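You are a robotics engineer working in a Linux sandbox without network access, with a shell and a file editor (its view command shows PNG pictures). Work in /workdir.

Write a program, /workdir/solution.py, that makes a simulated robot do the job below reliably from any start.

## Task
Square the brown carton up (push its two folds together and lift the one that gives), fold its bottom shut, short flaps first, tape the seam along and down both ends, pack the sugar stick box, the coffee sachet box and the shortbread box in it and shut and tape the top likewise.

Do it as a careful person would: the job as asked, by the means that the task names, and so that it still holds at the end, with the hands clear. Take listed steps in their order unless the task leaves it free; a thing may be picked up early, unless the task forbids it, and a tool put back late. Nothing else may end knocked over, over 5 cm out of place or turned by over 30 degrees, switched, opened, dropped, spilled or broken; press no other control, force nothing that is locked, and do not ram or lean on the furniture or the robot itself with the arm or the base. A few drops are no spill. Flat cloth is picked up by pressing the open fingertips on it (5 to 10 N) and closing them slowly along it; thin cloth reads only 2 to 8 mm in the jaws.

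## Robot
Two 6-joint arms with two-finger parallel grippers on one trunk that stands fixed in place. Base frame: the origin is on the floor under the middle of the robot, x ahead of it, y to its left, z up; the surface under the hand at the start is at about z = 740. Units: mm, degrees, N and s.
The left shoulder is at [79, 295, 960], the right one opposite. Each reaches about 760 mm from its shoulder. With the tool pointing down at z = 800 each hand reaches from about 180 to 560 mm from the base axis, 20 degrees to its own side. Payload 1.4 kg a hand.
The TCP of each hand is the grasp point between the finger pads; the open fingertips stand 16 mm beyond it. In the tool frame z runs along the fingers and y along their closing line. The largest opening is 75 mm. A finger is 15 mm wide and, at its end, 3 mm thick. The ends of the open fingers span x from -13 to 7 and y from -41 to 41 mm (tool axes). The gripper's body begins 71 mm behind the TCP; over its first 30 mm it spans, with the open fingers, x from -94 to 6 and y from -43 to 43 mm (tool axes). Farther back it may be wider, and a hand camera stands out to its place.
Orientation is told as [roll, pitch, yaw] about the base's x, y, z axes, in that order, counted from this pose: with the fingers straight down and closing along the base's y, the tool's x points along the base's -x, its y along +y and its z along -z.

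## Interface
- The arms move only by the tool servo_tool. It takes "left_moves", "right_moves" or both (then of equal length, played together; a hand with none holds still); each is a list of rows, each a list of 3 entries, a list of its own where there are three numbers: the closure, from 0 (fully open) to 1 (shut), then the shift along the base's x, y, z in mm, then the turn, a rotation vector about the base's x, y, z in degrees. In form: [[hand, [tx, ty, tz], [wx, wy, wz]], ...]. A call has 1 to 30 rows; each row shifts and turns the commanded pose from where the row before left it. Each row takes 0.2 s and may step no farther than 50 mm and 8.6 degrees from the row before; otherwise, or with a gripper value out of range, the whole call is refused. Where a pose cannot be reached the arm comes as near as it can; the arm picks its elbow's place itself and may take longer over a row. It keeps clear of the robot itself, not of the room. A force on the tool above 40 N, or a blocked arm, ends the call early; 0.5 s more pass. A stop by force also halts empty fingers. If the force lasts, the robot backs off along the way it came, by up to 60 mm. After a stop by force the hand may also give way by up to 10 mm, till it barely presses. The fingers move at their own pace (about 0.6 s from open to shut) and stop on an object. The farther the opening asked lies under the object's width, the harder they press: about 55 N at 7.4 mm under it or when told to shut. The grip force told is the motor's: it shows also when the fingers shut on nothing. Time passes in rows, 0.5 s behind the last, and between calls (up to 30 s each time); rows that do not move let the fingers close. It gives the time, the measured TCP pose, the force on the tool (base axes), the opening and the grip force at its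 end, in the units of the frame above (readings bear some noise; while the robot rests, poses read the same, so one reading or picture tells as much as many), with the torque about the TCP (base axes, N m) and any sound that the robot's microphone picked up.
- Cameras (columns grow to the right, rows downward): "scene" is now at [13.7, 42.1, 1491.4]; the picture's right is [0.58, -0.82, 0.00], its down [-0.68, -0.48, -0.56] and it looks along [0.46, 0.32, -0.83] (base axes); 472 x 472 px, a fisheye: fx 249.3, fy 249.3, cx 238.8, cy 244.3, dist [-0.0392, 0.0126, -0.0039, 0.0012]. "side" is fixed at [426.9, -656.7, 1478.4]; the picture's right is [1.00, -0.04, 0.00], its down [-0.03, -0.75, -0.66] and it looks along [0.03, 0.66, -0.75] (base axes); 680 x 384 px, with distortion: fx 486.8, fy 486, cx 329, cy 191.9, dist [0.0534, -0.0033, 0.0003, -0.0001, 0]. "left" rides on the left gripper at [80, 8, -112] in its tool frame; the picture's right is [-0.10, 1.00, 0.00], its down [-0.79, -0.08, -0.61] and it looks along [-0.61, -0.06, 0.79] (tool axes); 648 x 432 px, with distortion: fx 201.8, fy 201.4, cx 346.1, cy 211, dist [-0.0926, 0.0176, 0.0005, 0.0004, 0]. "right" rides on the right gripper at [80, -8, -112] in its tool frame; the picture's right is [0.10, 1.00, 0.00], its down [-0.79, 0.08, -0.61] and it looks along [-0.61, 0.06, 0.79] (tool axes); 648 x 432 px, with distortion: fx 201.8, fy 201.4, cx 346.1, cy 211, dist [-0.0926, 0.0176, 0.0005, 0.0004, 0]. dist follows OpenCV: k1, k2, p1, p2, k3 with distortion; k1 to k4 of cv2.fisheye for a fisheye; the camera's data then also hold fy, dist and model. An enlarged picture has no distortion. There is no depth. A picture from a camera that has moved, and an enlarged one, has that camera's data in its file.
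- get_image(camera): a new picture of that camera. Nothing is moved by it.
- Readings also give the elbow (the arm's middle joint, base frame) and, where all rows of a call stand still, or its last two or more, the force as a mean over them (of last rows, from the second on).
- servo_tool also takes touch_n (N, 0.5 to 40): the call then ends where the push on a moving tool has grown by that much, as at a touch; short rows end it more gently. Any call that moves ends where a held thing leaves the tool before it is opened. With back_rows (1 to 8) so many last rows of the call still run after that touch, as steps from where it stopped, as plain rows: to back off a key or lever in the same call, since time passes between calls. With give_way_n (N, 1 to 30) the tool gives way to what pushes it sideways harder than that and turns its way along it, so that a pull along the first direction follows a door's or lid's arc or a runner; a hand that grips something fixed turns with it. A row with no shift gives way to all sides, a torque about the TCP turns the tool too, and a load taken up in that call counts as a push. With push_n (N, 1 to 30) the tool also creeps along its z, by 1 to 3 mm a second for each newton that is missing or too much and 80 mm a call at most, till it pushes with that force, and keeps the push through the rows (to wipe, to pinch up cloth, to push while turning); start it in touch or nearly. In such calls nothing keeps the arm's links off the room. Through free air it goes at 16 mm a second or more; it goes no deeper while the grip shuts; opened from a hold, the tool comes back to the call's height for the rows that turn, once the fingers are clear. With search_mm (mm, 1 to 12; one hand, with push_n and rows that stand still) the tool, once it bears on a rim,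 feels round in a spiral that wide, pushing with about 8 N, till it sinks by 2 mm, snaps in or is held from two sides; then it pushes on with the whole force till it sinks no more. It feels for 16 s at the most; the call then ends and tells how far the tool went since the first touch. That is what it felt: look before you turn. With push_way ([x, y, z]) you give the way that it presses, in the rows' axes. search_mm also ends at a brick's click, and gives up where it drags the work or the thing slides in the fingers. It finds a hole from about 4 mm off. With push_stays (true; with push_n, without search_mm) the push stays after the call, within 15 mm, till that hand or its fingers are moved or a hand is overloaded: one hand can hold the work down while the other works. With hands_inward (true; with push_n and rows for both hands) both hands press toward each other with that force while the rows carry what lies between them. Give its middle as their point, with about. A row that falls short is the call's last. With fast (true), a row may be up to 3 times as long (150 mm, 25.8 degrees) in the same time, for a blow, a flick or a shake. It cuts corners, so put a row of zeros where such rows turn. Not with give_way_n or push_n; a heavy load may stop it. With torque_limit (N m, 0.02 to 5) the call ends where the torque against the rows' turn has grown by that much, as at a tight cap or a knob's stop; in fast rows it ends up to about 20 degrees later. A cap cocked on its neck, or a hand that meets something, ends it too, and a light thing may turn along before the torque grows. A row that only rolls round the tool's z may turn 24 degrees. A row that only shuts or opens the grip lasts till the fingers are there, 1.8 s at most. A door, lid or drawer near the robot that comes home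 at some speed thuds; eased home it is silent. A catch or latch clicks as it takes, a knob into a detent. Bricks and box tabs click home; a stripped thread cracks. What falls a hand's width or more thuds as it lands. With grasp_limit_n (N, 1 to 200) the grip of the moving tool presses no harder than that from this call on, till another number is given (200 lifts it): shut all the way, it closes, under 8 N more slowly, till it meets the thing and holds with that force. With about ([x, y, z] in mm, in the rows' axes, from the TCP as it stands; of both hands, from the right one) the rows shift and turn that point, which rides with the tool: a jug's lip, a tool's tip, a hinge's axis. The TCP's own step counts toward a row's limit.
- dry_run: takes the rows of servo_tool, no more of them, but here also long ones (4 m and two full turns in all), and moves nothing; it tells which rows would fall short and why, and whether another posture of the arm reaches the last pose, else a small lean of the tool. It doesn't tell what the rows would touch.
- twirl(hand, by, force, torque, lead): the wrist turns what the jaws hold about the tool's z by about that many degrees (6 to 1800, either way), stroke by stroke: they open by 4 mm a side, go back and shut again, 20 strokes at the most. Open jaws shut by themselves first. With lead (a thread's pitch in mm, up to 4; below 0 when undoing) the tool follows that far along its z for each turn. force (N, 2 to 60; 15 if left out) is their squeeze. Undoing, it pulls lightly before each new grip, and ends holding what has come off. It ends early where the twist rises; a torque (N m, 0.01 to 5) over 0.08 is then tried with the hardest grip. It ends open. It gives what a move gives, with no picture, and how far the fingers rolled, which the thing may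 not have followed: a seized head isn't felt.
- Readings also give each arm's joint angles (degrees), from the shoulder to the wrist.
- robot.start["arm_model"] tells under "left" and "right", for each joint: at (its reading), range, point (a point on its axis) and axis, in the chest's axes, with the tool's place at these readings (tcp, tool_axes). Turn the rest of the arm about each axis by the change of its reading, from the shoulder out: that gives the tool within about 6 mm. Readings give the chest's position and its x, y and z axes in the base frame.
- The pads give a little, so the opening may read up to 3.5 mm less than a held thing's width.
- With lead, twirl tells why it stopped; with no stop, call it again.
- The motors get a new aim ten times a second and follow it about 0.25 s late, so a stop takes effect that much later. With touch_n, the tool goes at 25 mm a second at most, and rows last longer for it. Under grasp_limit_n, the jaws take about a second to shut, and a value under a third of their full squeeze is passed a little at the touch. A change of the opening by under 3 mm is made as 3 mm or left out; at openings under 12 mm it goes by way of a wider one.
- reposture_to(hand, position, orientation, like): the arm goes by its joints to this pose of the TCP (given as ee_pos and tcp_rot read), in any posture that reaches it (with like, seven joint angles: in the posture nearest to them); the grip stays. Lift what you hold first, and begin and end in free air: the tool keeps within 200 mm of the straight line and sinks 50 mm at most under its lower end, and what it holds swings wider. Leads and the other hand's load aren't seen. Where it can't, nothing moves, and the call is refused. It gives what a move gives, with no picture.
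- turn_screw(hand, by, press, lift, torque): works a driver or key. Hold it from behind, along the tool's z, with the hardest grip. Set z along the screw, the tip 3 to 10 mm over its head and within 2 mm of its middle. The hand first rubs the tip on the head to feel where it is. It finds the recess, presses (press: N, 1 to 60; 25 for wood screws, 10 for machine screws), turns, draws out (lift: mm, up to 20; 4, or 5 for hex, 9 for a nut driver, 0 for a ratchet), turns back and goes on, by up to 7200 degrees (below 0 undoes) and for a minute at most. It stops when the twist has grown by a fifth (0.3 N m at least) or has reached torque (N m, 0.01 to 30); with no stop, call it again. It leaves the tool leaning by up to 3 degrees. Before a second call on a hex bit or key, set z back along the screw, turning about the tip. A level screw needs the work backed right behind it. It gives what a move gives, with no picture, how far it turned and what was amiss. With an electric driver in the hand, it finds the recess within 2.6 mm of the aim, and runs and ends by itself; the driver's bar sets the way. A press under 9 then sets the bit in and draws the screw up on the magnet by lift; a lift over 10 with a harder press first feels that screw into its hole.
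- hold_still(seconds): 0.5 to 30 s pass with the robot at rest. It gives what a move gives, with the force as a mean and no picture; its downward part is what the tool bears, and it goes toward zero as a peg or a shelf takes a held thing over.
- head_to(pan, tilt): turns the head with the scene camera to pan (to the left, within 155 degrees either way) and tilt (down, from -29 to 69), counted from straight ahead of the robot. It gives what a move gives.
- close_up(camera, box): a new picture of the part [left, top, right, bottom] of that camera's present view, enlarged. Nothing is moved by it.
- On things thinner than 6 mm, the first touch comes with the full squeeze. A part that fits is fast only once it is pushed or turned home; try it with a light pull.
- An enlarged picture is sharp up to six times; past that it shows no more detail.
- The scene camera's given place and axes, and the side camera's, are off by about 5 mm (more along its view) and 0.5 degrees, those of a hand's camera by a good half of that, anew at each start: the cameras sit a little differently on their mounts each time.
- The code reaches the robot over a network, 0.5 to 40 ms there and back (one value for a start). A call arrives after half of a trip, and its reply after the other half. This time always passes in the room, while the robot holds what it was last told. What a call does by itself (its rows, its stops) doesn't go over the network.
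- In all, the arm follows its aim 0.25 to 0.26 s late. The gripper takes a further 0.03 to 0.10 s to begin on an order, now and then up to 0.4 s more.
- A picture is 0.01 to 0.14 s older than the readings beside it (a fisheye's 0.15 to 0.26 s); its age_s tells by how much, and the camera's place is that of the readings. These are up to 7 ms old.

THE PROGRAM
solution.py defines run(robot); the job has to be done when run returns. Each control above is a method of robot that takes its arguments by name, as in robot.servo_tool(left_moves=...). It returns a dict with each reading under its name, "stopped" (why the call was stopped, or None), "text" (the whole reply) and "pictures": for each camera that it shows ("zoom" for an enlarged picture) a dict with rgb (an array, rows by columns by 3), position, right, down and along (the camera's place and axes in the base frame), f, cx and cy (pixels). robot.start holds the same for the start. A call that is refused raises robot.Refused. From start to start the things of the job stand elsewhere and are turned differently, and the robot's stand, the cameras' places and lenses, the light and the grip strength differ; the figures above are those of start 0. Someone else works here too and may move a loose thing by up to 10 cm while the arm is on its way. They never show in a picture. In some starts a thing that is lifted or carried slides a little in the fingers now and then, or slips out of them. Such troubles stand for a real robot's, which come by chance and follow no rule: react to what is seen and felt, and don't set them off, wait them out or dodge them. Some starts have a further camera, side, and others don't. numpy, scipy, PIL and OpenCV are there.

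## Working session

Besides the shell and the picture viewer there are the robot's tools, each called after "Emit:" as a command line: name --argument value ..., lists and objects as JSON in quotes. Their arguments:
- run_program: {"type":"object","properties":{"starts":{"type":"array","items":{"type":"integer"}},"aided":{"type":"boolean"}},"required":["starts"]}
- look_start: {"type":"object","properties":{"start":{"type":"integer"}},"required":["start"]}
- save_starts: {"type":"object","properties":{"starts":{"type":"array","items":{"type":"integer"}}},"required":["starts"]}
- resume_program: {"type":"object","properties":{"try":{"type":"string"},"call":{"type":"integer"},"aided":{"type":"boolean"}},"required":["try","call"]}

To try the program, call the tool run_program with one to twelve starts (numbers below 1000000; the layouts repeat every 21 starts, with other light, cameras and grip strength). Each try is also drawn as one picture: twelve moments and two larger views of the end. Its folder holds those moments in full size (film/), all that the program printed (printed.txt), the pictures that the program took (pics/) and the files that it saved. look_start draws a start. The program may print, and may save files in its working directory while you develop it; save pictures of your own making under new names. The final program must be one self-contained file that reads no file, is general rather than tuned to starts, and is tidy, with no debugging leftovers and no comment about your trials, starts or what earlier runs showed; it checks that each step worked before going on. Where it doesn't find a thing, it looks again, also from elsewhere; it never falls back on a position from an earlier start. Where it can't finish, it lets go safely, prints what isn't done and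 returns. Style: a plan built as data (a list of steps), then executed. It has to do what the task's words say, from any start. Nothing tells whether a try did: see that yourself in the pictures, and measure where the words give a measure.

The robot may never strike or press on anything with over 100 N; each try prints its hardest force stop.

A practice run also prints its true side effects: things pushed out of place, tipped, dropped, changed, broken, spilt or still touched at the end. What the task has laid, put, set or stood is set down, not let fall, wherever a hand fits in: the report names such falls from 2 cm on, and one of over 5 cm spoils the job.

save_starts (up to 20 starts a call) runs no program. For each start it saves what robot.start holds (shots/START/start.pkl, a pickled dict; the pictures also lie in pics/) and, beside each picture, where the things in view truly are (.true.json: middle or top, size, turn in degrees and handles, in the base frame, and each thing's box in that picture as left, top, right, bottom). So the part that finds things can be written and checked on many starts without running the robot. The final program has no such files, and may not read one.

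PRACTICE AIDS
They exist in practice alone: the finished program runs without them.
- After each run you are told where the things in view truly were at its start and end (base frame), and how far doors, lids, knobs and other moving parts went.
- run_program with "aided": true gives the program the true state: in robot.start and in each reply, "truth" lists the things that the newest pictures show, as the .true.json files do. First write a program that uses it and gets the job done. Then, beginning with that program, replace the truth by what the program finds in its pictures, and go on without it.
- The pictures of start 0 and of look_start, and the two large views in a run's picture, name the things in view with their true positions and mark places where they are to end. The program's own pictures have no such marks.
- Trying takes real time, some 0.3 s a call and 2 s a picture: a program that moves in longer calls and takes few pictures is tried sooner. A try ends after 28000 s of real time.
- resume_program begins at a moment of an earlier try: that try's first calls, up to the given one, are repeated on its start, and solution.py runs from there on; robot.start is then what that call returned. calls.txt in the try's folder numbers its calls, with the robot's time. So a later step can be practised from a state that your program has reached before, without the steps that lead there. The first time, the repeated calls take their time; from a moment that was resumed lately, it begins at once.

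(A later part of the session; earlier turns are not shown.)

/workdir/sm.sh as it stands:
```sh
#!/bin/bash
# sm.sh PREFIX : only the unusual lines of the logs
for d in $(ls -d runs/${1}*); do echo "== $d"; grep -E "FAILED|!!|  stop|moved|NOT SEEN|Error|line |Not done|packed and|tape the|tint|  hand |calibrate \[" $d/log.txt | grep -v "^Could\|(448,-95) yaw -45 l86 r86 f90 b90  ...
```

View /workdir/v/a.png

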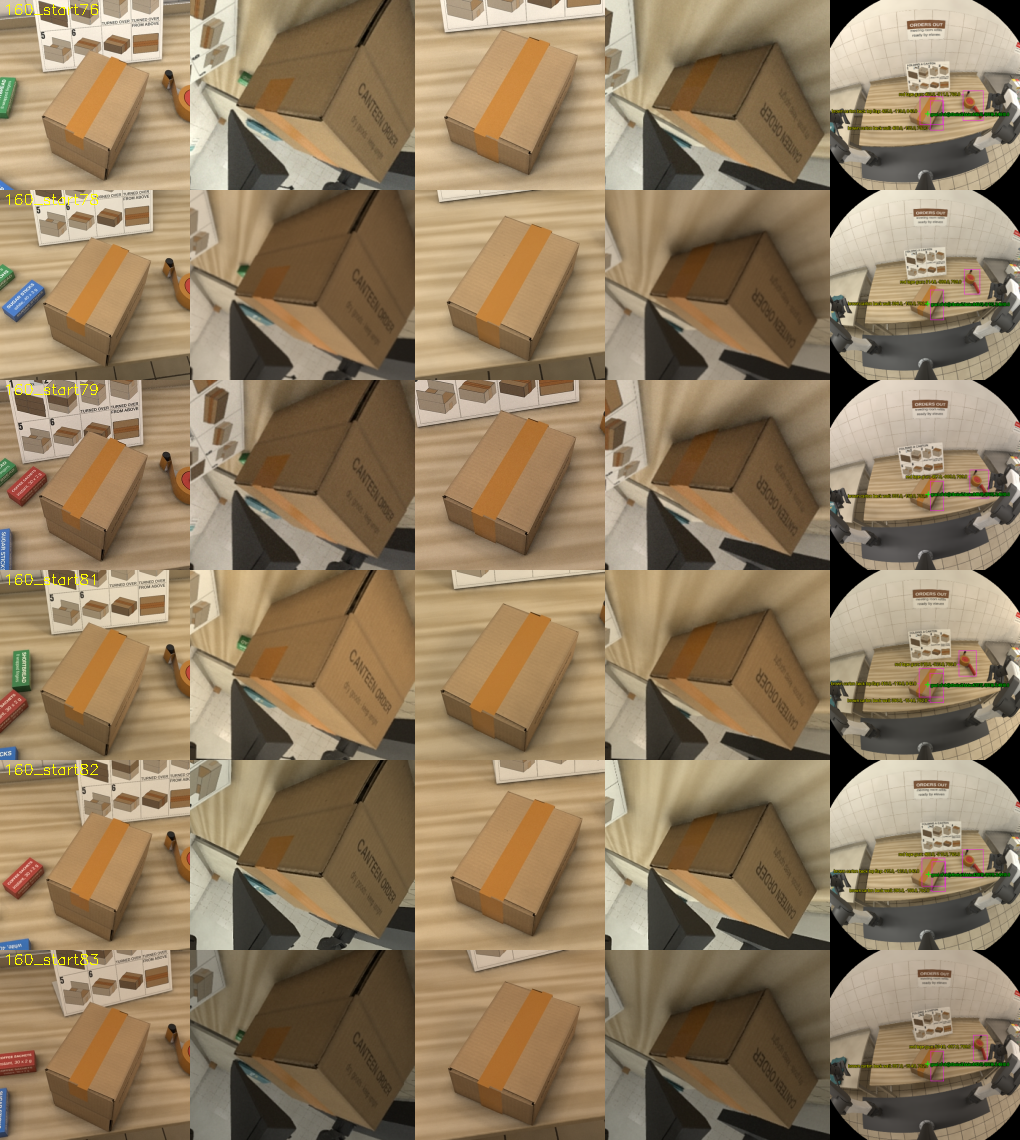

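Emit:
run_program --starts '[84,85,86,87,88,89,90,91,92,93]' --aided true

```text
start 84: the program ran to its end; ended at 1234 s after 609 calls; force stops 0; side effects: none; picture: runs/161_start84/film.png
truly, at the start (base frame, mm): brown carton middle [418.0, -45.0, 742.0], turned -94.0 degrees; sugar stick box middle [376.0, 278.0, 758.0], turned -68.0 degrees; brown carton inside top [373.0, -42.0, 828.0], turned -94.0 degrees; coffee sachet box middle [395.0, 153.0, 760.0], turned -14.0 degrees; shortbread box middle [524.0, 367.0, 757.0], turned -8.0 degrees; brown carton front bottom flap middle [324.0, -39.0, 742.0], turned to 0.0 degrees (shut 90.0, open 0.0); brown carton left bottom flap middle [330.0, -4.0, 749.0], turned to 0.0 degrees (shut 90.0, open 0.0); brown carton back bottom flap middle [313.0, -208.0, 752.0], turned to 0.0 degrees (shut 90.0, open 0.0); brown carton left wall middle [420.0, -10.0, 749.0], turned to 2.0 degrees (shut 90.0, open 0.0); brown carton back wall middle [407.0, -214.0, 752.0], turned to 178.0 degrees (shut 90.0, open 0.0); brown carton front top flap middle [511.0, -51.0, 742.0], turned to 0.0 degrees (shut 90.0, open 0.0); brown carton left top flap middle [510.0, -15.0, 749.0], turned to 0.0 degrees (shut 90.0, open 0.0); brown carton back top flap middle [500.0, -220.0, 752.0], turned to 0.0 degrees (shut 90.0, open 0.0)
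truly, at the end (base frame, mm): brown carton middle [487.0, -19.0, 792.0], turned -37.0 degrees; sugar stick box middle [501.0, -89.0, 765.0], turned -37.0 degrees; brown carton inside top [435.0, -88.0, 748.0], turned -37.0 degrees; coffee sachet box middle [455.0, -150.0, 767.0], turned -36.0 degrees; shortbread box middle [454.0, -143.0, 804.0], turned -36.0 degrees; brown carton back wall middle [388.0, -161.0, 792.0], turned to 92.1 degrees (shut 90.0, open 0.0); red tape gun middle [618.0, -428.0, 769.0], turned 5.0 degrees; brown carton back top flap middle [413.0, -127.0, 843.0], turned to 90.1 degrees (shut 90.0, open 0.0)
truly, parts that move: brown carton front bottom flap turns from 90 (shut) to 0 (open) degrees: 0 at the start, -0.5 to 90.3 on the way, 90 at the end; brown carton left bottom flap turns from 90 (shut) to 0 (open) degrees: 0 at the start, 0 to 144.9 on the way, 89.7 at the end; brown carton back bottom flap turns from 90 (shut) to 0 (open) degrees: 0 at the start, -3.2 to 90.3 on the way, 90 at the end; brown carton left wall turns from 90 (shut) to 0 (open) degrees: 2 at the start, 2 to 135 on the way, 87.9 at the end; brown carton back wall turns from 90 (shut) to 0 (open) degrees: 178 at the start, 45 to 178 on the way, 92.1 at the end; brown carton front top flap turns from 90 (shut) to 0 (open) degrees: 0 at the start, -2.8 to 90.3 on the way, 90.2 at the end; brown carton left top flap turns from 90 (shut) to 0 (open) degrees: 0 at the start, 0 to 147 on the way, 90 at the end; brown carton back top flap turns from 90 (shut) to 0 (open) degrees: 0 at the start, -1.1 to 90.3 on the way, 90.1 at the end
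0 troubles | The carton is packed and taped. | stops 0

start 85: the program ran to its end; ended at 1204 s after 584 calls; force stops 0; side effects: none; picture: runs/161_start85/film.png
truly, at the start (base frame, mm): brown carton middle [471.0, -60.0, 742.0], turned -88.0 degrees; sugar stick box middle [330.0, 180.0, 758.0], turned 31.0 degrees; brown carton inside top [427.0, -62.0, 828.0], turned -88.0 degrees; coffee sachet box middle [462.0, 197.0, 760.0], turned -97.0 degrees; shortbread box middle [582.0, 190.0, 757.0], turned 12.0 degrees; brown carton front bottom flap middle [377.0, -64.0, 742.0], turned to 0.0 degrees (shut 90.0, open 0.0); brown carton back bottom flap middle [385.0, -234.0, 752.0], turned to 0.0 degrees (shut 90.0, open 0.0); brown carton left bottom flap middle [380.0, -29.0, 749.0], turned to 0.0 degrees (shut 90.0, open 0.0); brown carton right bottom flap middle [390.0, -269.0, 745.0], turned to -0.0 degrees (shut 90.0, open 0.0); brown carton back wall middle [478.0, -230.0, 752.0], turned to 178.0 degrees (shut 90.0, open 0.0); brown carton left wall middle [470.0, -25.0, 749.0], turned to 2.0 degrees (shut 90.0, open 0.0); brown carton right wall middle [480.0, -265.0, 745.0], turned to 2.0 degrees (shut 90.0, open 0.0); brown carton left top flap middle [559.0, -21.0, 749.0], turned to 0.0 degrees (shut 90.0, open 0.0); brown carton front top flap middle [565.0, -56.0, 742.0], turned to 0.0 degrees (shut 90.0, open 0.0); brown carton back top flap middle [572.0, -226.0, 752.0], turned to 0.0 degrees (shut 90.0, open 0.0); brown carton right top flap middle [570.0, -261.0, 745.0], turned to -0.0 degrees (shut 90.0, open 0.0)
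truly, at the end (base frame, mm): brown carton middle [487.0, -14.0, 792.0], turned -36.0 degrees; sugar stick box middle [501.0, -84.0, 765.0], turned -35.0 degrees; brown carton inside top [436.0, -84.0, 748.0], turned -36.0 degrees; coffee sachet box middle [462.0, -149.0, 767.0], turned -36.0 degrees; shortbread box middle [459.0, -145.0, 804.0], turned -35.0 degrees; red tape gun middle [605.0, -471.0, 769.0], turned 18.0 degrees; brown carton back wall middle [390.0, -158.0, 792.0], turned to 92.2 degrees (shut 90.0, open 0.0); brown carton back top flap middle [415.0, -123.0, 843.0], turned to 90.1 degrees (shut 90.0, open 0.0)
truly, parts that move: brown carton front bottom flap turns from 90 (shut) to 0 (open) degrees: 0 at the start, -0.5 to 90.3 on the way, 90 at the end; brown carton back bottom flap turns from 90 (shut) to 0 (open) degrees: 0 at the start, -3 to 90.3 on the way, 90 at the end; brown carton left bottom flap turns from 90 (shut) to 0 (open) degrees: 0 at the start, 0 to 144 on the way, 89.7 at the end; brown carton right bottom flap turns from 90 (shut) to 0 (open) degrees: -0 at the start, -0.2 to 94 on the way, 89.7 at the end; brown carton back wall turns from 90 (shut) to 0 (open) degrees: 178 at the start, 45 to 178 on the way, 92.2 at the end; brown carton left wall turns from 90 (shut) to 0 (open) degrees: 2 at the start, 2 to 135 on the way, 87.8 at the end; brown carton right wall turns from 90 (shut) to 0 (open) degrees: 2 at the start, 2 to 135 on the way, 87.8 at the end; brown carton left top flap turns from 90 (shut) to 0 (open) degrees: 0 at the start, 0 to 146.1 on the way, 90 at the end
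0 troubles | The carton is packed and taped. | stops 0

start 86: the program ran to its end; ended at 1226 s after 602 calls; force stops 0; side effects: none; picture: runs/161_start86/film.png
truly, at the start (base frame, mm): brown carton middle [339.0, -45.0, 742.0], turned -90.0 degrees; sugar stick box middle [318.0, 294.0, 758.0], turned 85.0 degrees; brown carton inside top [294.0, -45.0, 828.0], turned -90.0 degrees; coffee sachet box middle [410.0, 192.0, 760.0], turned -80.0 degrees; shortbread box middle [564.0, 231.0, 757.0], turned -20.0 degrees; brown carton left bottom flap middle [249.0, -9.0, 749.0], turned to 0.0 degrees (shut 90.0, open 0.0); brown carton front bottom flap middle [245.0, -45.0, 742.0], turned to 0.0 degrees (shut 90.0, open 0.0); brown carton left wall middle [339.0, -10.0, 749.0], turned to 2.0 degrees (shut 90.0, open 0.0); brown carton left top flap middle [429.0, -10.0, 749.0], turned to 0.0 degrees (shut 90.0, open 0.0); brown carton front top flap middle [433.0, -45.0, 742.0], turned to 0.0 degrees (shut 90.0, open 0.0); brown carton back bottom flap middle [244.0, -214.0, 752.0], turned to 0.0 degrees (shut 90.0, open 0.0); brown carton back wall middle [338.0, -215.0, 752.0], turned to 178.0 degrees (shut 90.0, open 0.0); brown carton right bottom flap middle [248.0, -250.0, 745.0], turned to -0.0 degrees (shut 90.0, open 0.0); brown carton right wall middle [338.0, -250.0, 745.0], turned to 2.0 degrees (shut 90.0, open 0.0); brown carton back top flap middle [432.0, -215.0, 752.0], turned to 0.0 degrees (shut 90.0, open 0.0); brown carton right top flap middle [428.0, -250.0, 745.0], turned to -0.0 degrees (shut 90.0, open 0.0)
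truly, at the end (base frame, mm): brown carton middle [493.0, -9.0, 792.0], turned -35.0 degrees; sugar stick box middle [512.0, -82.0, 765.0], turned 146.0 degrees; brown carton inside top [444.0, -80.0, 748.0], turned -35.0 degrees; coffee sachet box middle [465.0, -141.0, 767.0], turned -36.0 degrees; shortbread box middle [468.0, -139.0, 804.0], turned -34.0 degrees; red tape gun middle [432.0, -497.0, 769.0], turned 32.0 degrees; brown carton back wall middle [400.0, -155.0, 792.0], turned to 92.2 degrees (shut 90.0, open 0.0)
truly, parts that move: brown carton left bottom flap turns from 90 (shut) to 0 (open) degrees: 0 at the start, 0 to 145.8 on the way, 89.7 at the end; brown carton front bottom flap turns from 90 (shut) to 0 (open) degrees: 0 at the start, -0.1 to 90.3 on the way, 90 at the end; brown carton left wall turns from 90 (shut) to 0 (open) degrees: 2 at the start, 2 to 135 on the way, 87.8 at the end; brown carton left top flap turns from 90 (shut) to 0 (open) degrees: 0 at the start, 0 to 146.4 on the way, 89.9 at the end; brown carton front top flap turns from 90 (shut) to 0 (open) degrees: 0 at the start, -3.1 to 90.3 on the way, 90.2 at the end; brown carton back bottom flap turns from 90 (shut) to 0 (open) degrees: 0 at the start, -3.2 to 90.3 on the way, 90 at the end; brown carton back wall turns from 90 (shut) to 0 (open) degrees: 178 at the start, 45 to 178 on the way, 92.2 at the end; brown carton right bottom flap turns from 90 (shut) to 0 (open) degrees: -0 at the start, -0.7 to 97.5 on the way, 89.7 at the end
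0 troubles | The carton is packed and taped. | stops 0

start 87: the program ran to its end; ended at 1243 s after 616 calls; force stops 0; side effects: none; picture: runs/161_start87/film.png
truly, at the start (base frame, mm): brown carton middle [495.0, -15.0, 742.0], turned -90.0 degrees; sugar stick box middle [438.0, 166.0, 758.0], turned 31.0 degrees; brown carton inside top [450.0, -15.0, 828.0], turned -90.0 degrees; coffee sachet box middle [497.0, 315.0, 760.0], turned 73.0 degrees; shortbread box middle [648.0, 229.0, 757.0], turned 134.0 degrees; brown carton front bottom flap middle [401.0, -15.0, 742.0], turned to 0.0 degrees (shut 90.0, open 0.0); brown carton left bottom flap middle [405.0, 20.0, 749.0], turned to 0.0 degrees (shut 90.0, open 0.0); brown carton back bottom flap middle [401.0, -185.0, 752.0], turned to 0.0 degrees (shut 90.0, open 0.0); brown carton left wall middle [495.0, 20.0, 749.0], turned to 2.0 degrees (shut 90.0, open 0.0); brown carton right bottom flap middle [405.0, -220.0, 745.0], turned to -0.0 degrees (shut 90.0, open 0.0); brown carton back wall middle [495.0, -185.0, 752.0], turned to 178.0 degrees (shut 90.0, open 0.0); brown carton left top flap middle [585.0, 20.0, 749.0], turned to 0.0 degrees (shut 90.0, open 0.0); brown carton right wall middle [495.0, -220.0, 745.0], turned to 2.0 degrees (shut 90.0, open 0.0); brown carton front top flap middle [589.0, -15.0, 742.0], turned to 0.0 degrees (shut 90.0, open 0.0); brown carton back top flap middle [589.0, -185.0, 752.0], turned to 0.0 degrees (shut 90.0, open 0.0); brown carton right top flap middle [585.0, -220.0, 745.0], turned to -0.0 degrees (shut 90.0, open 0.0)
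truly, at the end (base frame, mm): brown carton middle [491.0, -11.0, 792.0], turned -35.0 degrees; sugar stick box middle [508.0, -84.0, 765.0], turned -35.0 degrees; brown carton inside top [441.0, -81.0, 748.0], turned -35.0 degrees; coffee sachet box middle [470.0, -149.0, 767.0], turned -34.0 degrees; shortbread box middle [466.0, -143.0, 804.0], turned 145.0 degrees; red tape gun middle [547.0, -473.0, 769.0], turned 9.0 degrees; brown carton back wall middle [396.0, -156.0, 792.0], turned to 92.2 degrees (shut 90.0, open 0.0)
truly, parts that move: brown carton front bottom flap turns from 90 (shut) to 0 (open) degrees: 0 at the start, -0.6 to 90.3 on the way, 90 at the end; brown carton left bottom flap turns from 90 (shut) to 0 (open) degrees: 0 at the start, 0 to 144.8 on the way, 89.7 at the end; brown carton back bottom flap turns from 90 (shut) to 0 (open) degrees: 0 at the start, -3 to 90.3 on the way, 90 at the end; brown carton left wall turns from 90 (shut) to 0 (open) degrees: 2 at the start, 2 to 135 on the way, 87.8 at the end; brown carton right bottom flap turns from 90 (shut) to 0 (open) degrees: -0 at the start, -0.9 to 94.6 on the way, 89.7 at the end; brown carton back wall turns from 90 (shut) to 0 (open) degrees: 178 at the start, 45 to 178 on the way, 92.2 at the end; brown carton left top flap turns from 90 (shut) to 0 (open) degrees: 0 at the start, 0 to 148.2 on the way, 90.2 at the end; brown carton right wall turns from 90 (shut) to 0 (open) degrees: 2 at the start, 2 to 135 on the way, 87.8 at the end
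0 troubles | The carton is packed and taped. | stops 0

start 88: the program ran to its end; ended at 1231 s after 615 calls; force stops 0; side effects: none; picture: runs/161_start88/film.png
truly, at the start (base frame, mm): brown carton middle [493.0, -203.0, 742.0], turned -102.0 degrees; sugar stick box middle [353.0, 84.0, 758.0], turned -157.0 degrees; brown carton inside top [449.0, -193.0, 828.0], turned -102.0 degrees; coffee sachet box middle [551.0, 236.0, 760.0], turned 145.0 degrees; shortbread box middle [474.0, 51.0, 757.0], turned -87.0 degrees; brown carton front bottom flap middle [401.0, -183.0, 742.0], turned to 0.0 degrees (shut 90.0, open 0.0); brown carton left bottom flap middle [412.0, -149.0, 749.0], turned to 0.0 degrees (shut 90.0, open 0.0); brown carton back bottom flap middle [365.0, -349.0, 752.0], turned to 0.0 degrees (shut 90.0, open 0.0); brown carton right bottom flap middle [361.0, -384.0, 745.0], turned to -0.0 degrees (shut 90.0, open 0.0); brown carton left wall middle [500.0, -169.0, 749.0], turned to 2.0 degrees (shut 90.0, open 0.0); brown carton back wall middle [457.0, -369.0, 752.0], turned to 178.0 degrees (shut 90.0, open 0.0); brown carton right wall middle [449.0, -403.0, 745.0], turned to 2.0 degrees (shut 90.0, open 0.0); brown carton front top flap middle [585.0, -223.0, 742.0], turned to 0.0 degrees (shut 90.0, open 0.0); brown carton left top flap middle [588.0, -188.0, 749.0], turned to 0.0 degrees (shut 90.0, open 0.0); brown carton back top flap middle [548.0, -389.0, 752.0], turned to 0.0 degrees (shut 90.0, open 0.0); brown carton right top flap middle [537.0, -422.0, 745.0], turned to -0.0 degrees (shut 90.0, open 0.0)
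truly, at the end (base frame, mm): brown carton middle [487.0, -17.0, 792.0], turned -37.0 degrees; sugar stick box middle [502.0, -90.0, 765.0], turned 144.0 degrees; brown carton inside top [436.0, -87.0, 748.0], turned -37.0 degrees; coffee sachet box middle [460.0, -153.0, 767.0], turned 144.0 degrees; shortbread box middle [455.0, -148.0, 804.0], turned -36.0 degrees; red tape gun middle [554.0, -654.0, 769.0], turned 9.0 degrees; brown carton back wall middle [389.0, -160.0, 792.0], turned to 92.1 degrees (shut 90.0, open 0.0)
truly, parts that move: brown carton front bottom flap turns from 90 (shut) to 0 (open) degrees: 0 at the start, -0.7 to 90.3 on the way, 90 at the end; brown carton left bottom flap turns from 90 (shut) to 0 (open) degrees: 0 at the start, 0 to 146.3 on the way, 89.7 at the end; brown carton back bottom flap turns from 90 (shut) to 0 (open) degrees: 0 at the start, -2.9 to 90.3 on the way, 90 at the end; brown carton right bottom flap turns from 90 (shut) to 0 (open) degrees: -0 at the start, -0 to 95.5 on the way, 89.7 at the end; brown carton left wall turns from 90 (shut) to 0 (open) degrees: 2 at the start, 2 to 135 on the way, 87.9 at the end; brown carton back wall turns from 90 (shut) to 0 (open) degrees: 178 at the start, 45 to 178 on the way, 92.1 at the end; brown carton right wall turns from 90 (shut) to 0 (open) degrees: 2 at the start, 2 to 135 on the way, 87.9 at the end; brown carton front top flap turns from 90 (shut) to 0 (open) degrees: 0 at the start, -2.8 to 90.3 on the way, 90.3 at the end
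0 troubles | The carton is packed and taped. | stops 0

start 89: the program ran to its end; ended at 1372 s after 670 calls; force stops 0; side effects: none; picture: runs/161_start89/film.png
truly, at the start (base frame, mm): brown carton middle [473.0, -170.0, 742.0], turned -81.0 degrees; sugar stick box middle [483.0, 202.0, 758.0], turned -169.0 degrees; brown carton inside top [429.0, -177.0, 828.0], turned -81.0 degrees; coffee sachet box middle [754.0, 114.0, 760.0], turned 80.0 degrees; shortbread box middle [615.0, 42.0, 757.0], turned 88.0 degrees; brown carton front bottom flap middle [381.0, -184.0, 742.0], turned to 0.0 degrees (shut 90.0, open 0.0); brown carton left bottom flap middle [379.0, -149.0, 749.0], turned to 0.0 degrees (shut 90.0, open 0.0); brown carton left wall middle [468.0, -136.0, 749.0], turned to 2.0 degrees (shut 90.0, open 0.0); brown carton back bottom flap middle [406.0, -352.0, 752.0], turned to 0.0 degrees (shut 90.0, open 0.0); brown carton right bottom flap middle [415.0, -386.0, 745.0], turned to -0.0 degrees (shut 90.0, open 0.0); brown carton back wall middle [499.0, -338.0, 752.0], turned to 178.0 degrees (shut 90.0, open 0.0); brown carton right wall middle [504.0, -373.0, 745.0], turned to 2.0 degrees (shut 90.0, open 0.0); brown carton left top flap middle [557.0, -122.0, 749.0], turned to 0.0 degrees (shut 90.0, open 0.0); brown carton front top flap middle [566.0, -157.0, 742.0], turned to 0.0 degrees (shut 90.0, open 0.0); brown carton back top flap middle [591.0, -325.0, 752.0], turned to 0.0 degrees (shut 90.0, open 0.0); brown carton right top flap middle [593.0, -360.0, 745.0], turned to -0.0 degrees (shut 90.0, open 0.0)
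truly, at the end (base frame, mm): brown carton middle [491.0, -12.0, 792.0], turned -36.0 degrees; sugar stick box middle [505.0, -82.0, 765.0], turned 143.0 degrees; brown carton inside top [439.0, -82.0, 748.0], turned -36.0 degrees; coffee sachet box middle [460.0, -145.0, 767.0], turned 143.0 degrees; shortbread box middle [458.0, -136.0, 804.0], turned 143.0 degrees; brown carton back wall middle [393.0, -156.0, 792.0], turned to 92.1 degrees (shut 90.0, open 0.0); brown carton back top flap middle [418.0, -121.0, 843.0], turned to 90.2 degrees (shut 90.0, open 0.0); red tape gun middle [631.0, -599.0, 769.0], turned 9.0 degrees
truly, parts that move: brown carton front bottom flap turns from 90 (shut) to 0 (open) degrees: 0 at the start, -0.6 to 90.3 on the way, 90 at the end; brown carton left bottom flap turns from 90 (shut) to 0 (open) degrees: 0 at the start, 0 to 142.9 on the way, 89.7 at the end; brown carton left wall turns from 90 (shut) to 0 (open) degrees: 2 at the start, 2 to 135 on the way, 87.9 at the end; brown carton back bottom flap turns from 90 (shut) to 0 (open) degrees: 0 at the start, -2.9 to 90.3 on the way, 90 at the end; brown carton right bottom flap turns from 90 (shut) to 0 (open) degrees: -0 at the start, -0 to 92.6 on the way, 89.7 at the end; brown carton back wall turns from 90 (shut) to 0 (open) degrees: 178 at the start, 45 to 178 on the way, 92.1 at the end; brown carton right wall turns from 90 (shut) to 0 (open) degrees: 2 at the start, 2 to 135 on the way, 87.9 at the end; brown carton left top flap turns from 90 (shut) to 0 (open) degrees: 0 at the start, 0 to 143.7 on the way, 90 at the end
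0 troubles | The carton is packed and taped. | stops 0

start 90: the program ran to its end; ended at 1203 s after 595 calls; force stops 0; side effects: none; picture: runs/161_start90/film.png
truly, at the start (base frame, mm): sugar stick box middle [316.0, 215.0, 758.0], turned -178.0 degrees; brown carton inside top [455.0, 10.0, 828.0], turned -123.0 degrees; coffee sachet box middle [440.0, 288.0, 760.0], turned -81.0 degrees; shortbread box middle [564.0, 182.0, 757.0], turned 5.0 degrees; brown carton back bottom flap middle [321.0, -106.0, 752.0], turned to 0.0 degrees (shut 90.0, open 0.0); brown carton right bottom flap middle [305.0, -138.0, 745.0], turned to -0.0 degrees (shut 90.0, open 0.0); brown carton back wall middle [400.0, -157.0, 752.0], turned to 178.0 degrees (shut 90.0, open 0.0); brown carton right wall middle [381.0, -187.0, 745.0], turned to 2.0 degrees (shut 90.0, open 0.0); brown carton front bottom flap middle [414.0, 36.0, 742.0], turned to 0.0 degrees (shut 90.0, open 0.0); brown carton back top flap middle [479.0, -208.0, 752.0], turned to 0.0 degrees (shut 90.0, open 0.0); brown carton right top flap middle [456.0, -236.0, 745.0], turned to -0.0 degrees (shut 90.0, open 0.0); brown carton left bottom flap middle [436.0, 64.0, 749.0], turned to 0.0 degrees (shut 90.0, open 0.0); brown carton left wall middle [512.0, 15.0, 749.0], turned to 2.0 degrees (shut 90.0, open 0.0); brown carton front top flap middle [571.0, -66.0, 742.0], turned to 0.0 degrees (shut 90.0, open 0.0); brown carton left top flap middle [587.0, -34.0, 749.0], turned to 0.0 degrees (shut 90.0, open 0.0)
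truly, at the end (base frame, mm): brown carton middle [486.0, -13.0, 792.0], turned -35.0 degrees; sugar stick box middle [501.0, -84.0, 765.0], turned 144.0 degrees; brown carton inside top [435.0, -84.0, 748.0], turned -35.0 degrees; coffee sachet box middle [459.0, -147.0, 767.0], turned -35.0 degrees; shortbread box middle [459.0, -145.0, 804.0], turned -35.0 degrees; red tape gun middle [524.0, -458.0, 769.0], turned 17.0 degrees; brown carton back wall middle [390.0, -159.0, 792.0], turned to 92.2 degrees (shut 90.0, open 0.0); brown carton back top flap middle [415.0, -123.0, 843.0], turned to 90.2 degrees (shut 90.0, open 0.0)
truly, parts that move: brown carton back bottom flap turns from 90 (shut) to 0 (open) degrees: 0 at the start, -2.8 to 90.3 on the way, 90 at the end; brown carton right bottom flap turns from 90 (shut) to 0 (open) degrees: -0 at the start, -1.3 to 97.9 on the way, 89.7 at the end; brown carton back wall turns from 90 (shut) to 0 (open) degrees: 178 at the start, 45 to 178 on the way, 92.2 at the end; brown carton right wall turns from 90 (shut) to 0 (open) degrees: 2 at the start, 2 to 135 on the way, 87.8 at the end; brown carton front bottom flap turns from 90 (shut) to 0 (open) degrees: 0 at the start, -0.6 to 90.3 on the way, 90 at the end; brown carton back top flap turns from 90 (shut) to 0 (open) degrees: 0 at the start, -1.4 to 90.3 on the way, 90.2 at the end; brown carton right top flap turns from 90 (shut) to 0 (open) degrees: -0 at the start, -1.1 to 100.5 on the way, 90 at the end; brown carton left bottom flap turns from 90 (shut) to 0 (open) degrees: 0 at the start, 0 to 144.9 on the way, 89.7 at the end
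0 troubles | The carton is packed and taped. | stops 0

start 91: the program ran to its end; ended at 1223 s after 608 calls; force stops 0; side effects: none; picture: runs/161_start91/film.png
truly, at the start (base frame, mm): brown carton middle [467.0, -54.0, 742.0], turned -89.0 degrees; sugar stick box middle [324.0, 317.0, 758.0], turned -13.0 degrees; brown carton inside top [422.0, -55.0, 828.0], turned -89.0 degrees; coffee sachet box middle [484.0, 146.0, 760.0], turned -59.0 degrees; shortbread box middle [641.0, 289.0, 757.0], turned -82.0 degrees; brown carton front bottom flap middle [373.0, -56.0, 742.0], turned to 0.0 degrees (shut 90.0, open 0.0); brown carton left bottom flap middle [376.0, -20.0, 749.0], turned to 0.0 degrees (shut 90.0, open 0.0); brown carton back bottom flap middle [376.0, -225.0, 752.0], turned to 0.0 degrees (shut 90.0, open 0.0); brown carton left wall middle [466.0, -19.0, 749.0], turned to 2.0 degrees (shut 90.0, open 0.0); brown carton back wall middle [470.0, -224.0, 752.0], turned to 178.0 degrees (shut 90.0, open 0.0); brown carton front top flap middle [561.0, -52.0, 742.0], turned to 0.0 degrees (shut 90.0, open 0.0); brown carton left top flap middle [556.0, -17.0, 749.0], turned to 0.0 degrees (shut 90.0, open 0.0); brown carton back top flap middle [564.0, -222.0, 752.0], turned to 0.0 degrees (shut 90.0, open 0.0)
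truly, at the end (base frame, mm): brown carton middle [486.0, -17.0, 792.0], turned -37.0 degrees; sugar stick box middle [497.0, -85.0, 765.0], turned -36.0 degrees; brown carton inside top [434.0, -86.0, 748.0], turned -37.0 degrees; coffee sachet box middle [458.0, -151.0, 767.0], turned -37.0 degrees; shortbread box middle [458.0, -146.0, 804.0], turned -36.0 degrees; red tape gun middle [580.0, -501.0, 769.0], turned -2.0 degrees; brown carton back wall middle [387.0, -160.0, 792.0], turned to 92.1 degrees (shut 90.0, open 0.0); brown carton back top flap middle [413.0, -125.0, 843.0], turned to 90.2 degrees (shut 90.0, open 0.0)
truly, parts that move: brown carton front bottom flap turns from 90 (shut) to 0 (open) degrees: 0 at the start, -0.1 to 90.3 on the way, 90 at the end; brown carton left bottom flap turns from 90 (shut) to 0 (open) degrees: 0 at the start, 0 to 148.2 on the way, 89.7 at the end; brown carton back bottom flap turns from 90 (shut) to 0 (open) degrees: 0 at the start, -3.2 to 90.3 on the way, 90 at the end; brown carton left wall turns from 90 (shut) to 0 (open) degrees: 2 at the start, 2 to 135 on the way, 87.9 at the end; brown carton back wall turns from 90 (shut) to 0 (open) degrees: 178 at the start, 45 to 178 on the way, 92.1 at the end; brown carton front top flap turns from 90 (shut) to 0 (open) degrees: 0 at the start, -3.2 to 90.3 on the way, 90.3 at the end; brown carton left top flap turns from 90 (shut) to 0 (open) degrees: 0 at the start, 0 to 149.2 on the way, 90.9 at the end; brown carton back top flap turns from 90 (shut) to 0 (open) degrees: 0 at the start, -0.9 to 90.3 on the way, 90.2 at the end
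0 troubles | The carton is packed and taped. | stops 0

start 92: the program ran to its end; ended at 1264 s after 639 calls; force stops 0; side effects: none; picture: runs/161_start92/film.png
truly, at the start (base frame, mm): brown carton middle [494.0, -222.0, 742.0], turned -95.0 degrees; sugar stick box middle [482.0, 182.0, 758.0], turned 104.0 degrees; brown carton inside top [449.0, -217.0, 828.0], turned -95.0 degrees; coffee sachet box middle [521.0, 38.0, 760.0], turned 155.0 degrees; shortbread box middle [616.0, 170.0, 757.0], turned 24.0 degrees; brown carton left bottom flap middle [408.0, -178.0, 749.0], turned to 0.0 degrees (shut 90.0, open 0.0); brown carton front bottom flap middle [400.0, -213.0, 742.0], turned to 0.0 degrees (shut 90.0, open 0.0); brown carton left wall middle [497.0, -187.0, 749.0], turned to 2.0 degrees (shut 90.0, open 0.0); brown carton back bottom flap middle [384.0, -382.0, 752.0], turned to 0.0 degrees (shut 90.0, open 0.0); brown carton left top flap middle [587.0, -195.0, 749.0], turned to 0.0 degrees (shut 90.0, open 0.0); brown carton right bottom flap middle [385.0, -417.0, 745.0], turned to -0.0 degrees (shut 90.0, open 0.0); brown carton back wall middle [477.0, -391.0, 752.0], turned to 178.0 degrees (shut 90.0, open 0.0); brown carton front top flap middle [587.0, -231.0, 742.0], turned to 0.0 degrees (shut 90.0, open 0.0); brown carton right wall middle [474.0, -426.0, 745.0], turned to 2.0 degrees (shut 90.0, open 0.0); brown carton back top flap middle [571.0, -400.0, 752.0], turned to 0.0 degrees (shut 90.0, open 0.0); brown carton right top flap middle [564.0, -434.0, 745.0], turned to -0.0 degrees (shut 90.0, open 0.0)
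truly, at the end (base frame, mm): brown carton middle [487.0, -13.0, 792.0], turned -36.0 degrees; sugar stick box middle [505.0, -85.0, 765.0], turned 144.0 degrees; brown carton inside top [436.0, -83.0, 748.0], turned -36.0 degrees; coffee sachet box middle [458.0, -146.0, 767.0], turned 144.0 degrees; shortbread box middle [460.0, -143.0, 804.0], turned -36.0 degrees; red tape gun middle [499.0, -634.0, 769.0], turned 16.0 degrees; brown carton back wall middle [389.0, -156.0, 792.0], turned to 91.9 degrees (shut 90.0, open 0.0)
truly, parts that move: brown carton left bottom flap turns from 90 (shut) to 0 (open) degrees: 0 at the start, 0 to 144 on the way, 89.7 at the end; brown carton front bottom flap turns from 90 (shut) to 0 (open) degrees: 0 at the start, -0.8 to 90.3 on the way, 90 at the end; brown carton left wall turns from 90 (shut) to 0 (open) degrees: 2 at the start, 2 to 135 on the way, 88.1 at the end; brown carton back bottom flap turns from 90 (shut) to 0 (open) degrees: 0 at the start, -2.8 to 90.3 on the way, 90 at the end; brown carton left top flap turns from 90 (shut) to 0 (open) degrees: 0 at the start, 0 to 143.6 on the way, 90 at the end; brown carton right bottom flap turns from 90 (shut) to 0 (open) degrees: -0 at the start, -0 to 94.3 on the way, 89.7 at the end; brown carton back wall turns from 90 (shut) to 0 (open) degrees: 178 at the start, 45 to 178 on the way, 91.9 at the end; brown carton front top flap turns from 90 (shut) to 0 (open) degrees: 0 at the start, -3.2 to 90.3 on the way, 90.2 at the end
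1 troubles | The carton is packed and taped. | stops 1

start 93: the program ran to its end; ended at 1385 s after 689 calls; force stops 0; side effects: none; picture: runs/161_start93/film.png
truly, at the start (base frame, mm): brown carton middle [349.0, -172.0, 742.0], turned -77.0 degrees; sugar stick box middle [351.0, 130.0, 758.0], turned 121.0 degrees; brown carton inside top [305.0, -182.0, 828.0], turned -77.0 degrees; coffee sachet box middle [514.0, 32.0, 760.0], turned 95.0 degrees; shortbread box middle [654.0, 10.0, 757.0], turned -157.0 degrees; brown carton front bottom flap middle [257.0, -193.0, 742.0], turned to 0.0 degrees (shut 90.0, open 0.0); brown carton left wall middle [341.0, -138.0, 749.0], turned to 2.0 degrees (shut 90.0, open 0.0); brown carton left bottom flap middle [253.0, -158.0, 749.0], turned to 0.0 degrees (shut 90.0, open 0.0); brown carton back wall middle [386.0, -338.0, 752.0], turned to 178.0 degrees (shut 90.0, open 0.0); brown carton back bottom flap middle [294.0, -358.0, 752.0], turned to 0.0 degrees (shut 90.0, open 0.0); brown carton front top flap middle [440.0, -152.0, 742.0], turned to 0.0 degrees (shut 90.0, open 0.0); brown carton left top flap middle [429.0, -118.0, 749.0], turned to 0.0 degrees (shut 90.0, open 0.0); brown carton right wall middle [394.0, -372.0, 745.0], turned to 2.0 degrees (shut 90.0, open 0.0); brown carton back top flap middle [478.0, -317.0, 752.0], turned to 0.0 degrees (shut 90.0, open 0.0)
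truly, at the end (base frame, mm): brown carton middle [484.0, -10.0, 792.0], turned -35.0 degrees; sugar stick box middle [502.0, -86.0, 765.0], turned 147.0 degrees; brown carton inside top [434.0, -81.0, 748.0], turned -35.0 degrees; coffee sachet box middle [453.0, -142.0, 767.0], turned 143.0 degrees; shortbread box middle [459.0, -143.0, 804.0], turned 146.0 degrees; red tape gun middle [566.0, -594.0, 769.0], turned 20.0 degrees; brown carton back wall middle [390.0, -156.0, 792.0], turned to 92.2 degrees (shut 90.0, open 0.0); brown carton back top flap middle [414.0, -120.0, 843.0], turned to 90.2 degrees (shut 90.0, open 0.0)
truly, parts that move: brown carton front bottom flap turns from 90 (shut) to 0 (open) degrees: 0 at the start, -1 to 90.3 on the way, 90 at the end; brown carton left wall turns from 90 (shut) to 0 (open) degrees: 2 at the start, 2 to 135 on the way, 87.8 at the end; brown carton left bottom flap turns from 90 (shut) to 0 (open) degrees: 0 at the start, 0 to 144.1 on the way, 89.7 at the end; brown carton back wall turns from 90 (shut) to 0 (open) degrees: 178 at the start, 45 to 178 on the way, 92.2 at the end; brown carton back bottom flap turns from 90 (shut) to 0 (open) degrees: 0 at the start, -2.6 to 90.3 on the way, 90 at the end; brown carton front top flap turns from 90 (shut) to 0 (open) degrees: 0 at the start, -2.7 to 90.3 on the way, 90.2 at the end; brown carton left top flap turns from 90 (shut) to 0 (open) degrees: 0 at the start, 0 to 144.3 on the way, 90 at the end; brown carton right wall turns from 90 (shut) to 0 (open) degrees: 2 at the start, 2 to 135 on the way, 87.8 at the end
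1 troubles | The carton is packed and taped. | stops 0
```

```bash
cd /workdir && ./sm.sh 161; grep -h "folded" runs/161*/log.txt | awk '{print $2}' | tr -d '[,' | sort -n | head -3; grep -H "face" runs/161*/log.txt | cut -c1-170
```

```text
== runs/161_start84
 see 9 calibrate [2.1 2.2 5.8] [-0.1, 0.71, 0.21]; hand left 12 0.96 max 23; hand right 12 0.92 max 8;14 #329 t=649 bottom: (436,-93) -35 18r 1snap
 tintmin 14; tintmin 16;28 #583 t=1180 top: (438,-90) -37 21r 2snap
 tintmin 12; tintmin 14;The carton is packed and taped.
== runs/161_start85
 see 9 calibrate [-2.2 0.2 -0 ] [-0.04, -0.29, 0.09]; hand left 12 0.9 max 5; hand right 12 0.91 max 9;14 #309 t=621 bottom: (436,-87) -35 20r 1snap
 tintmin 14; tintmin 15;28 #558 t=1151 top: (438,-86) -36 20r 2snap
 tintmin 12; tintmin 15;The carton is packed and taped.
== runs/161_start86
 see 9 calibrate [0.1 -0.5 15.3] [0.25, 0.12, 0.01]; hand left 12 0.91 max 23; hand right 12 0.88 max 10;14 #327 t=644 bottom: (436,-90) -36 17r 1snap
 tintmin 15; tintmin 16;28 #576 t=1174 top: (446,-82) -35 19r 2snap
 tintmin 13; tintmin 15;The carton is packed and taped.
== runs/161_start87
 see 9 calibrate [-2.8 -0.4 4.4] [0.13, -0.16, 0.33]; hand left 12 0.93 max 10; hand right 12 0.88 max 17;14 #344 t=667 bottom: (448,-94) -35 16r 1snap
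 tintmin 16; tintmin 17;28 #590 t=1191 top: (444,-84) -35 19r 4snap
 tintmin 14; tintmin 15;The carton is packed and taped.
== runs/161_start88
 see 9 calibrate [0.8 2.9 -6.7] [-0.41, -0.01, -0.3]; hand left 12 0.91 max 21; hand right 12 0.95 max 7;14 #337 t=655 bottom: (435,-95) -36 18r 1snap
 tintmin 14; tintmin 16;28 #589 t=1175 top: (438,-88) -37 20r 4snap
 tintmin 12; tintmin 15;The carton is packed and taped.
== runs/161_start89
 see 9 calibrate [0.6 -1.8 6.1] [0.36, -0.07, -0.22]; hand left 12 0.93 max 17; hand right 12 0.94 max 17; see 132 goods sho moved [-93.4 70.2]
 see 157 goods cof moved [-28.2 28.7]
 see 183 goods cof moved [-154.7 95.7]
 see 193 goods sho moved [-49.7 7.8]
14 #392 t=784 bottom: (437,-90) -37 18r 1snap
 tintmin 13; tintmin 16;28 #644 t=1317 top: (442,-84) -36 21r 2snap
 tintmin 12; tintmin 16;The carton is packed and taped.
== runs/161_start90
 see 9 calibrate [-1.2 -0.2 4.4] [0.08, 0.04, 0.29]; hand left 12 0.95 max 10; hand right 12 0.92 max 10;14 #320 t=626 bottom: (432,-90) -36 20r 1snap
 tintmin 14; tintmin 17;28 #569 t=1150 top: (438,-86) -35 21r 2snap
 tintmin 12; tintmin 16;The carton is packed and taped.
== runs/161_start91
 see 9 calibrate [-1.3 -2.5 8 ] [0.32, -0.06, 0.35]; hand left 12 0.86 max 14; hand right 12 0.91 max 13; see 129 goods sho moved [-83.1 30.9]
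14 #329 t=648 bottom: (439,-90) -36 19r 1snap
 tintmin 14; tintmin 16; see 399 goods cof [-6.8 2.7 3.9] cof moved [48.9 6.6]
28 #582 t=1170 top: (436,-88) -37 22r 2snap
 tintmin 12; tintmin 14;The carton is packed and taped.
== runs/161_start92
 see 9 calibrate [0.3 -0 5.5] [0.12, 0.19, 0.02]; hand left 12 0.89 max 5; hand right 12 0.93 max 6;14 #344 t=663 bottom: (440,-90) -35 20r 1snap
 tintmin 14; tintmin 17; stop 394 stopped in row 6 (left hand): the held thing left the tool
 !! 394 ['take_box:1503', 'put_in:1578'] the held thing has left the fingers
FAILED pack the sugar stick box: the held thing has left the fingers | 394 (427,-60) yaw -42 
28 #613 t=1211 top: (438,-84) -36 21r 2snap
 tintmin 12; tintmin 14;The carton is packed and taped.
== runs/161_start93
 see 9 calibrate [0.5 1.2 7 ] [0.04, 0.11, -0.18]; see 57 goods cof moved [28.9 -69.4]
FAILED calibrate the left hand: a thing has been moved meanwhile | 58 (368,-255) yaw -77 tip 90 al 2 
 hand left 12 0.92 max 18; hand right 12 0.93 max 16; see 197 goods sho moved [-135.3 62.8]
14 #412 t=792 bottom: (440,-91) -34 18r 1snap
 tintmin 14; tintmin 14;28 #663 t=1327 top: (437,-83) -35 21r 2snap
 tintmin 11; tintmin 14;The carton is packed and taped.
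-0.23
-0.23
-0.23
```

```bash
cd /workdir && grep -H "moved" runs/1[2-46]*/log.txt runs/153*/log.txt | grep -v "(448,-95) yaw -45 l86 r86 f90 b90 -> (4[67].,-[78].)" | grep -v "FAILED\|Could" | sed 's#runs/##; s#/log.txt##; s/  */ /g' | grep -v "goods" | cut -c1-150 | tail -40; echo; grep -H "moved" runs/1[2-46]*/log.txt runs/153*/log.txt | grep -c goods
```

```text
122_start10: see 498 carton moved (440,-80) yaw -42 l86 r86 f37 -> (490,-107) yaw -53 l86 r86 f37 TRUE (493,-108) yaw -54 l9 r60
122_start10: see 583 carton moved (440,-80) yaw -35 l86 r86 f90 -> (484,-67) yaw -22 l86 r86 f90 TRUE (490,-66) yaw -24 l9 r60
122_start10: see 618 carton moved (440,-80) yaw -35 l86 r86 f90 -> (499,-40) yaw -16 l86 r86 f90
122_start12: see 127 carton moved (440,-80) yaw -42 l86 r86 f37 -> (436,-173) yaw -50 l86 r86 f37 TRUE (429,-168) yaw -45 tip -15 l89 r73 f15 b-2
122_start12: see 203 carton moved (409,-125) yaw -37 l86 r86 f90 b90 -> (471,-91) yaw -14 l86 r86 f90 b90 TRUE (472,-89) yaw -13 l89 r89 f2 b49
127_start11: see 336 carton moved (439,-89) yaw -38 l86 r86 f90 b90 -> (461,-81) yaw -43 tip 90 
127_start13: see 360 carton moved (459,-79) yaw -38 tip 90 -> (389,-98) yaw -48 l90 r90 f90 b90
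127_start13: see 361 carton moved (389,-98) yaw -48 l90 r90 f90 b90 -> (426,-72) yaw -48 tip 90 
130_start12: see 331 carton moved (465,-77) yaw -43 tip 90 -> (354,-135) yaw -45 l90 r90 f90 b90 TRUE (394,-90) yaw -46 tip 112 roll 5 dz 12 f16 b6
130_start12: see 334 carton moved (354,-135) yaw -45 l90 r90 f90 b90 -> (406,-75) yaw -34 tip 90 TRUE (404,-76) yaw -34 tip -90 l90 r90 f90 b90
130_start16: see 336 carton moved (459,-81) yaw -46 tip 90 -> (407,-129) yaw -49 l90 r90 f90 b90 TRUE (444,-96) yaw -49 tip 100 dz 7 l2 f5 b12
130_start16: see 339 carton moved (407,-129) yaw -49 l90 r90 f90 b90 -> (452,-99) yaw -43 tip 90 TRUE (454,-100) yaw -44 tip -90 l90 r90 f90 b90
130_start16: see 341 carton moved (452,-99) yaw -43 tip 90 -> (362,-118) yaw -50 l90 r90 f90 b90 TRUE (405,-94) yaw -50 tip 96 l2 r-2 f5 b11
130_start16: see 343 carton moved (362,-118) yaw -50 l90 r90 f90 b90 -> (439,-95) yaw -45 tip 90 TRUE (441,-94) yaw -50 tip -90 l90 r90 f90 b90
130_start16: see 353 carton moved (439,-95) yaw -45 tip 90 -> (536,5) yaw -80 l90 r90 f90 b90
130_start16: see 354 carton moved (536,5) yaw -80 l90 r90 f90 b90 -> (586,13) yaw -82 tip 90 
130_start17: see 112 carton moved (415,-195) yaw -80 tip 90 al 2 -> (373,-182) yaw -98 tip 90 al 2 TRUE (382,-190) yaw -97 tip 90 al 2 
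133_start19: see 479 carton moved (443,-78) yaw -41 l146 r22 -> (407,-39) yaw -42 l146 r22
133_start19: see 553 carton moved (440,-79) yaw -42 l146 r22 -> (409,-38) yaw -44 l146 r22
133_start19: see 626 carton moved (438,-79) yaw -43 l146 r22 -> (402,-38) yaw -45 l146 r22
133_start19: see 700 carton moved (436,-80) yaw -43 l146 r22 -> (397,-36) yaw -44 l146 r22
134_start27: see 158 gun moved [ 9.3 -30.7]
138_start37: see 357 carton moved (426,-62) yaw -42 -> (445,-22) yaw -42 tip 90 
138_start37: see 366 carton moved (445,-22) yaw -42 tip 90 -> (412,-53) yaw -43 l90 r90 f90 b90
138_start37: see 378 carton moved (466,-77) yaw -50 tip 90 -> (385,143) yaw -45 l90 r90 f90 b90
138_start38: see 337 carton moved (429,-100) yaw -59 tip 90 -> (433,12) yaw -119 l90 r90 f90 b90
138_start38: see 338 carton moved (433,12) yaw -119 l90 r90 f90 b90 -> (475,-9) yaw -118 tip 90 
138_start38: see 348 carton moved (433,-99) yaw -64 tip 90 -> (400,-116) yaw -63 l90 r90 f90 b90
138_start38: see 349 carton moved (400,-116) yaw -63 l90 r90 f90 b90 -> (443,-96) yaw -63 tip 90 

56
```

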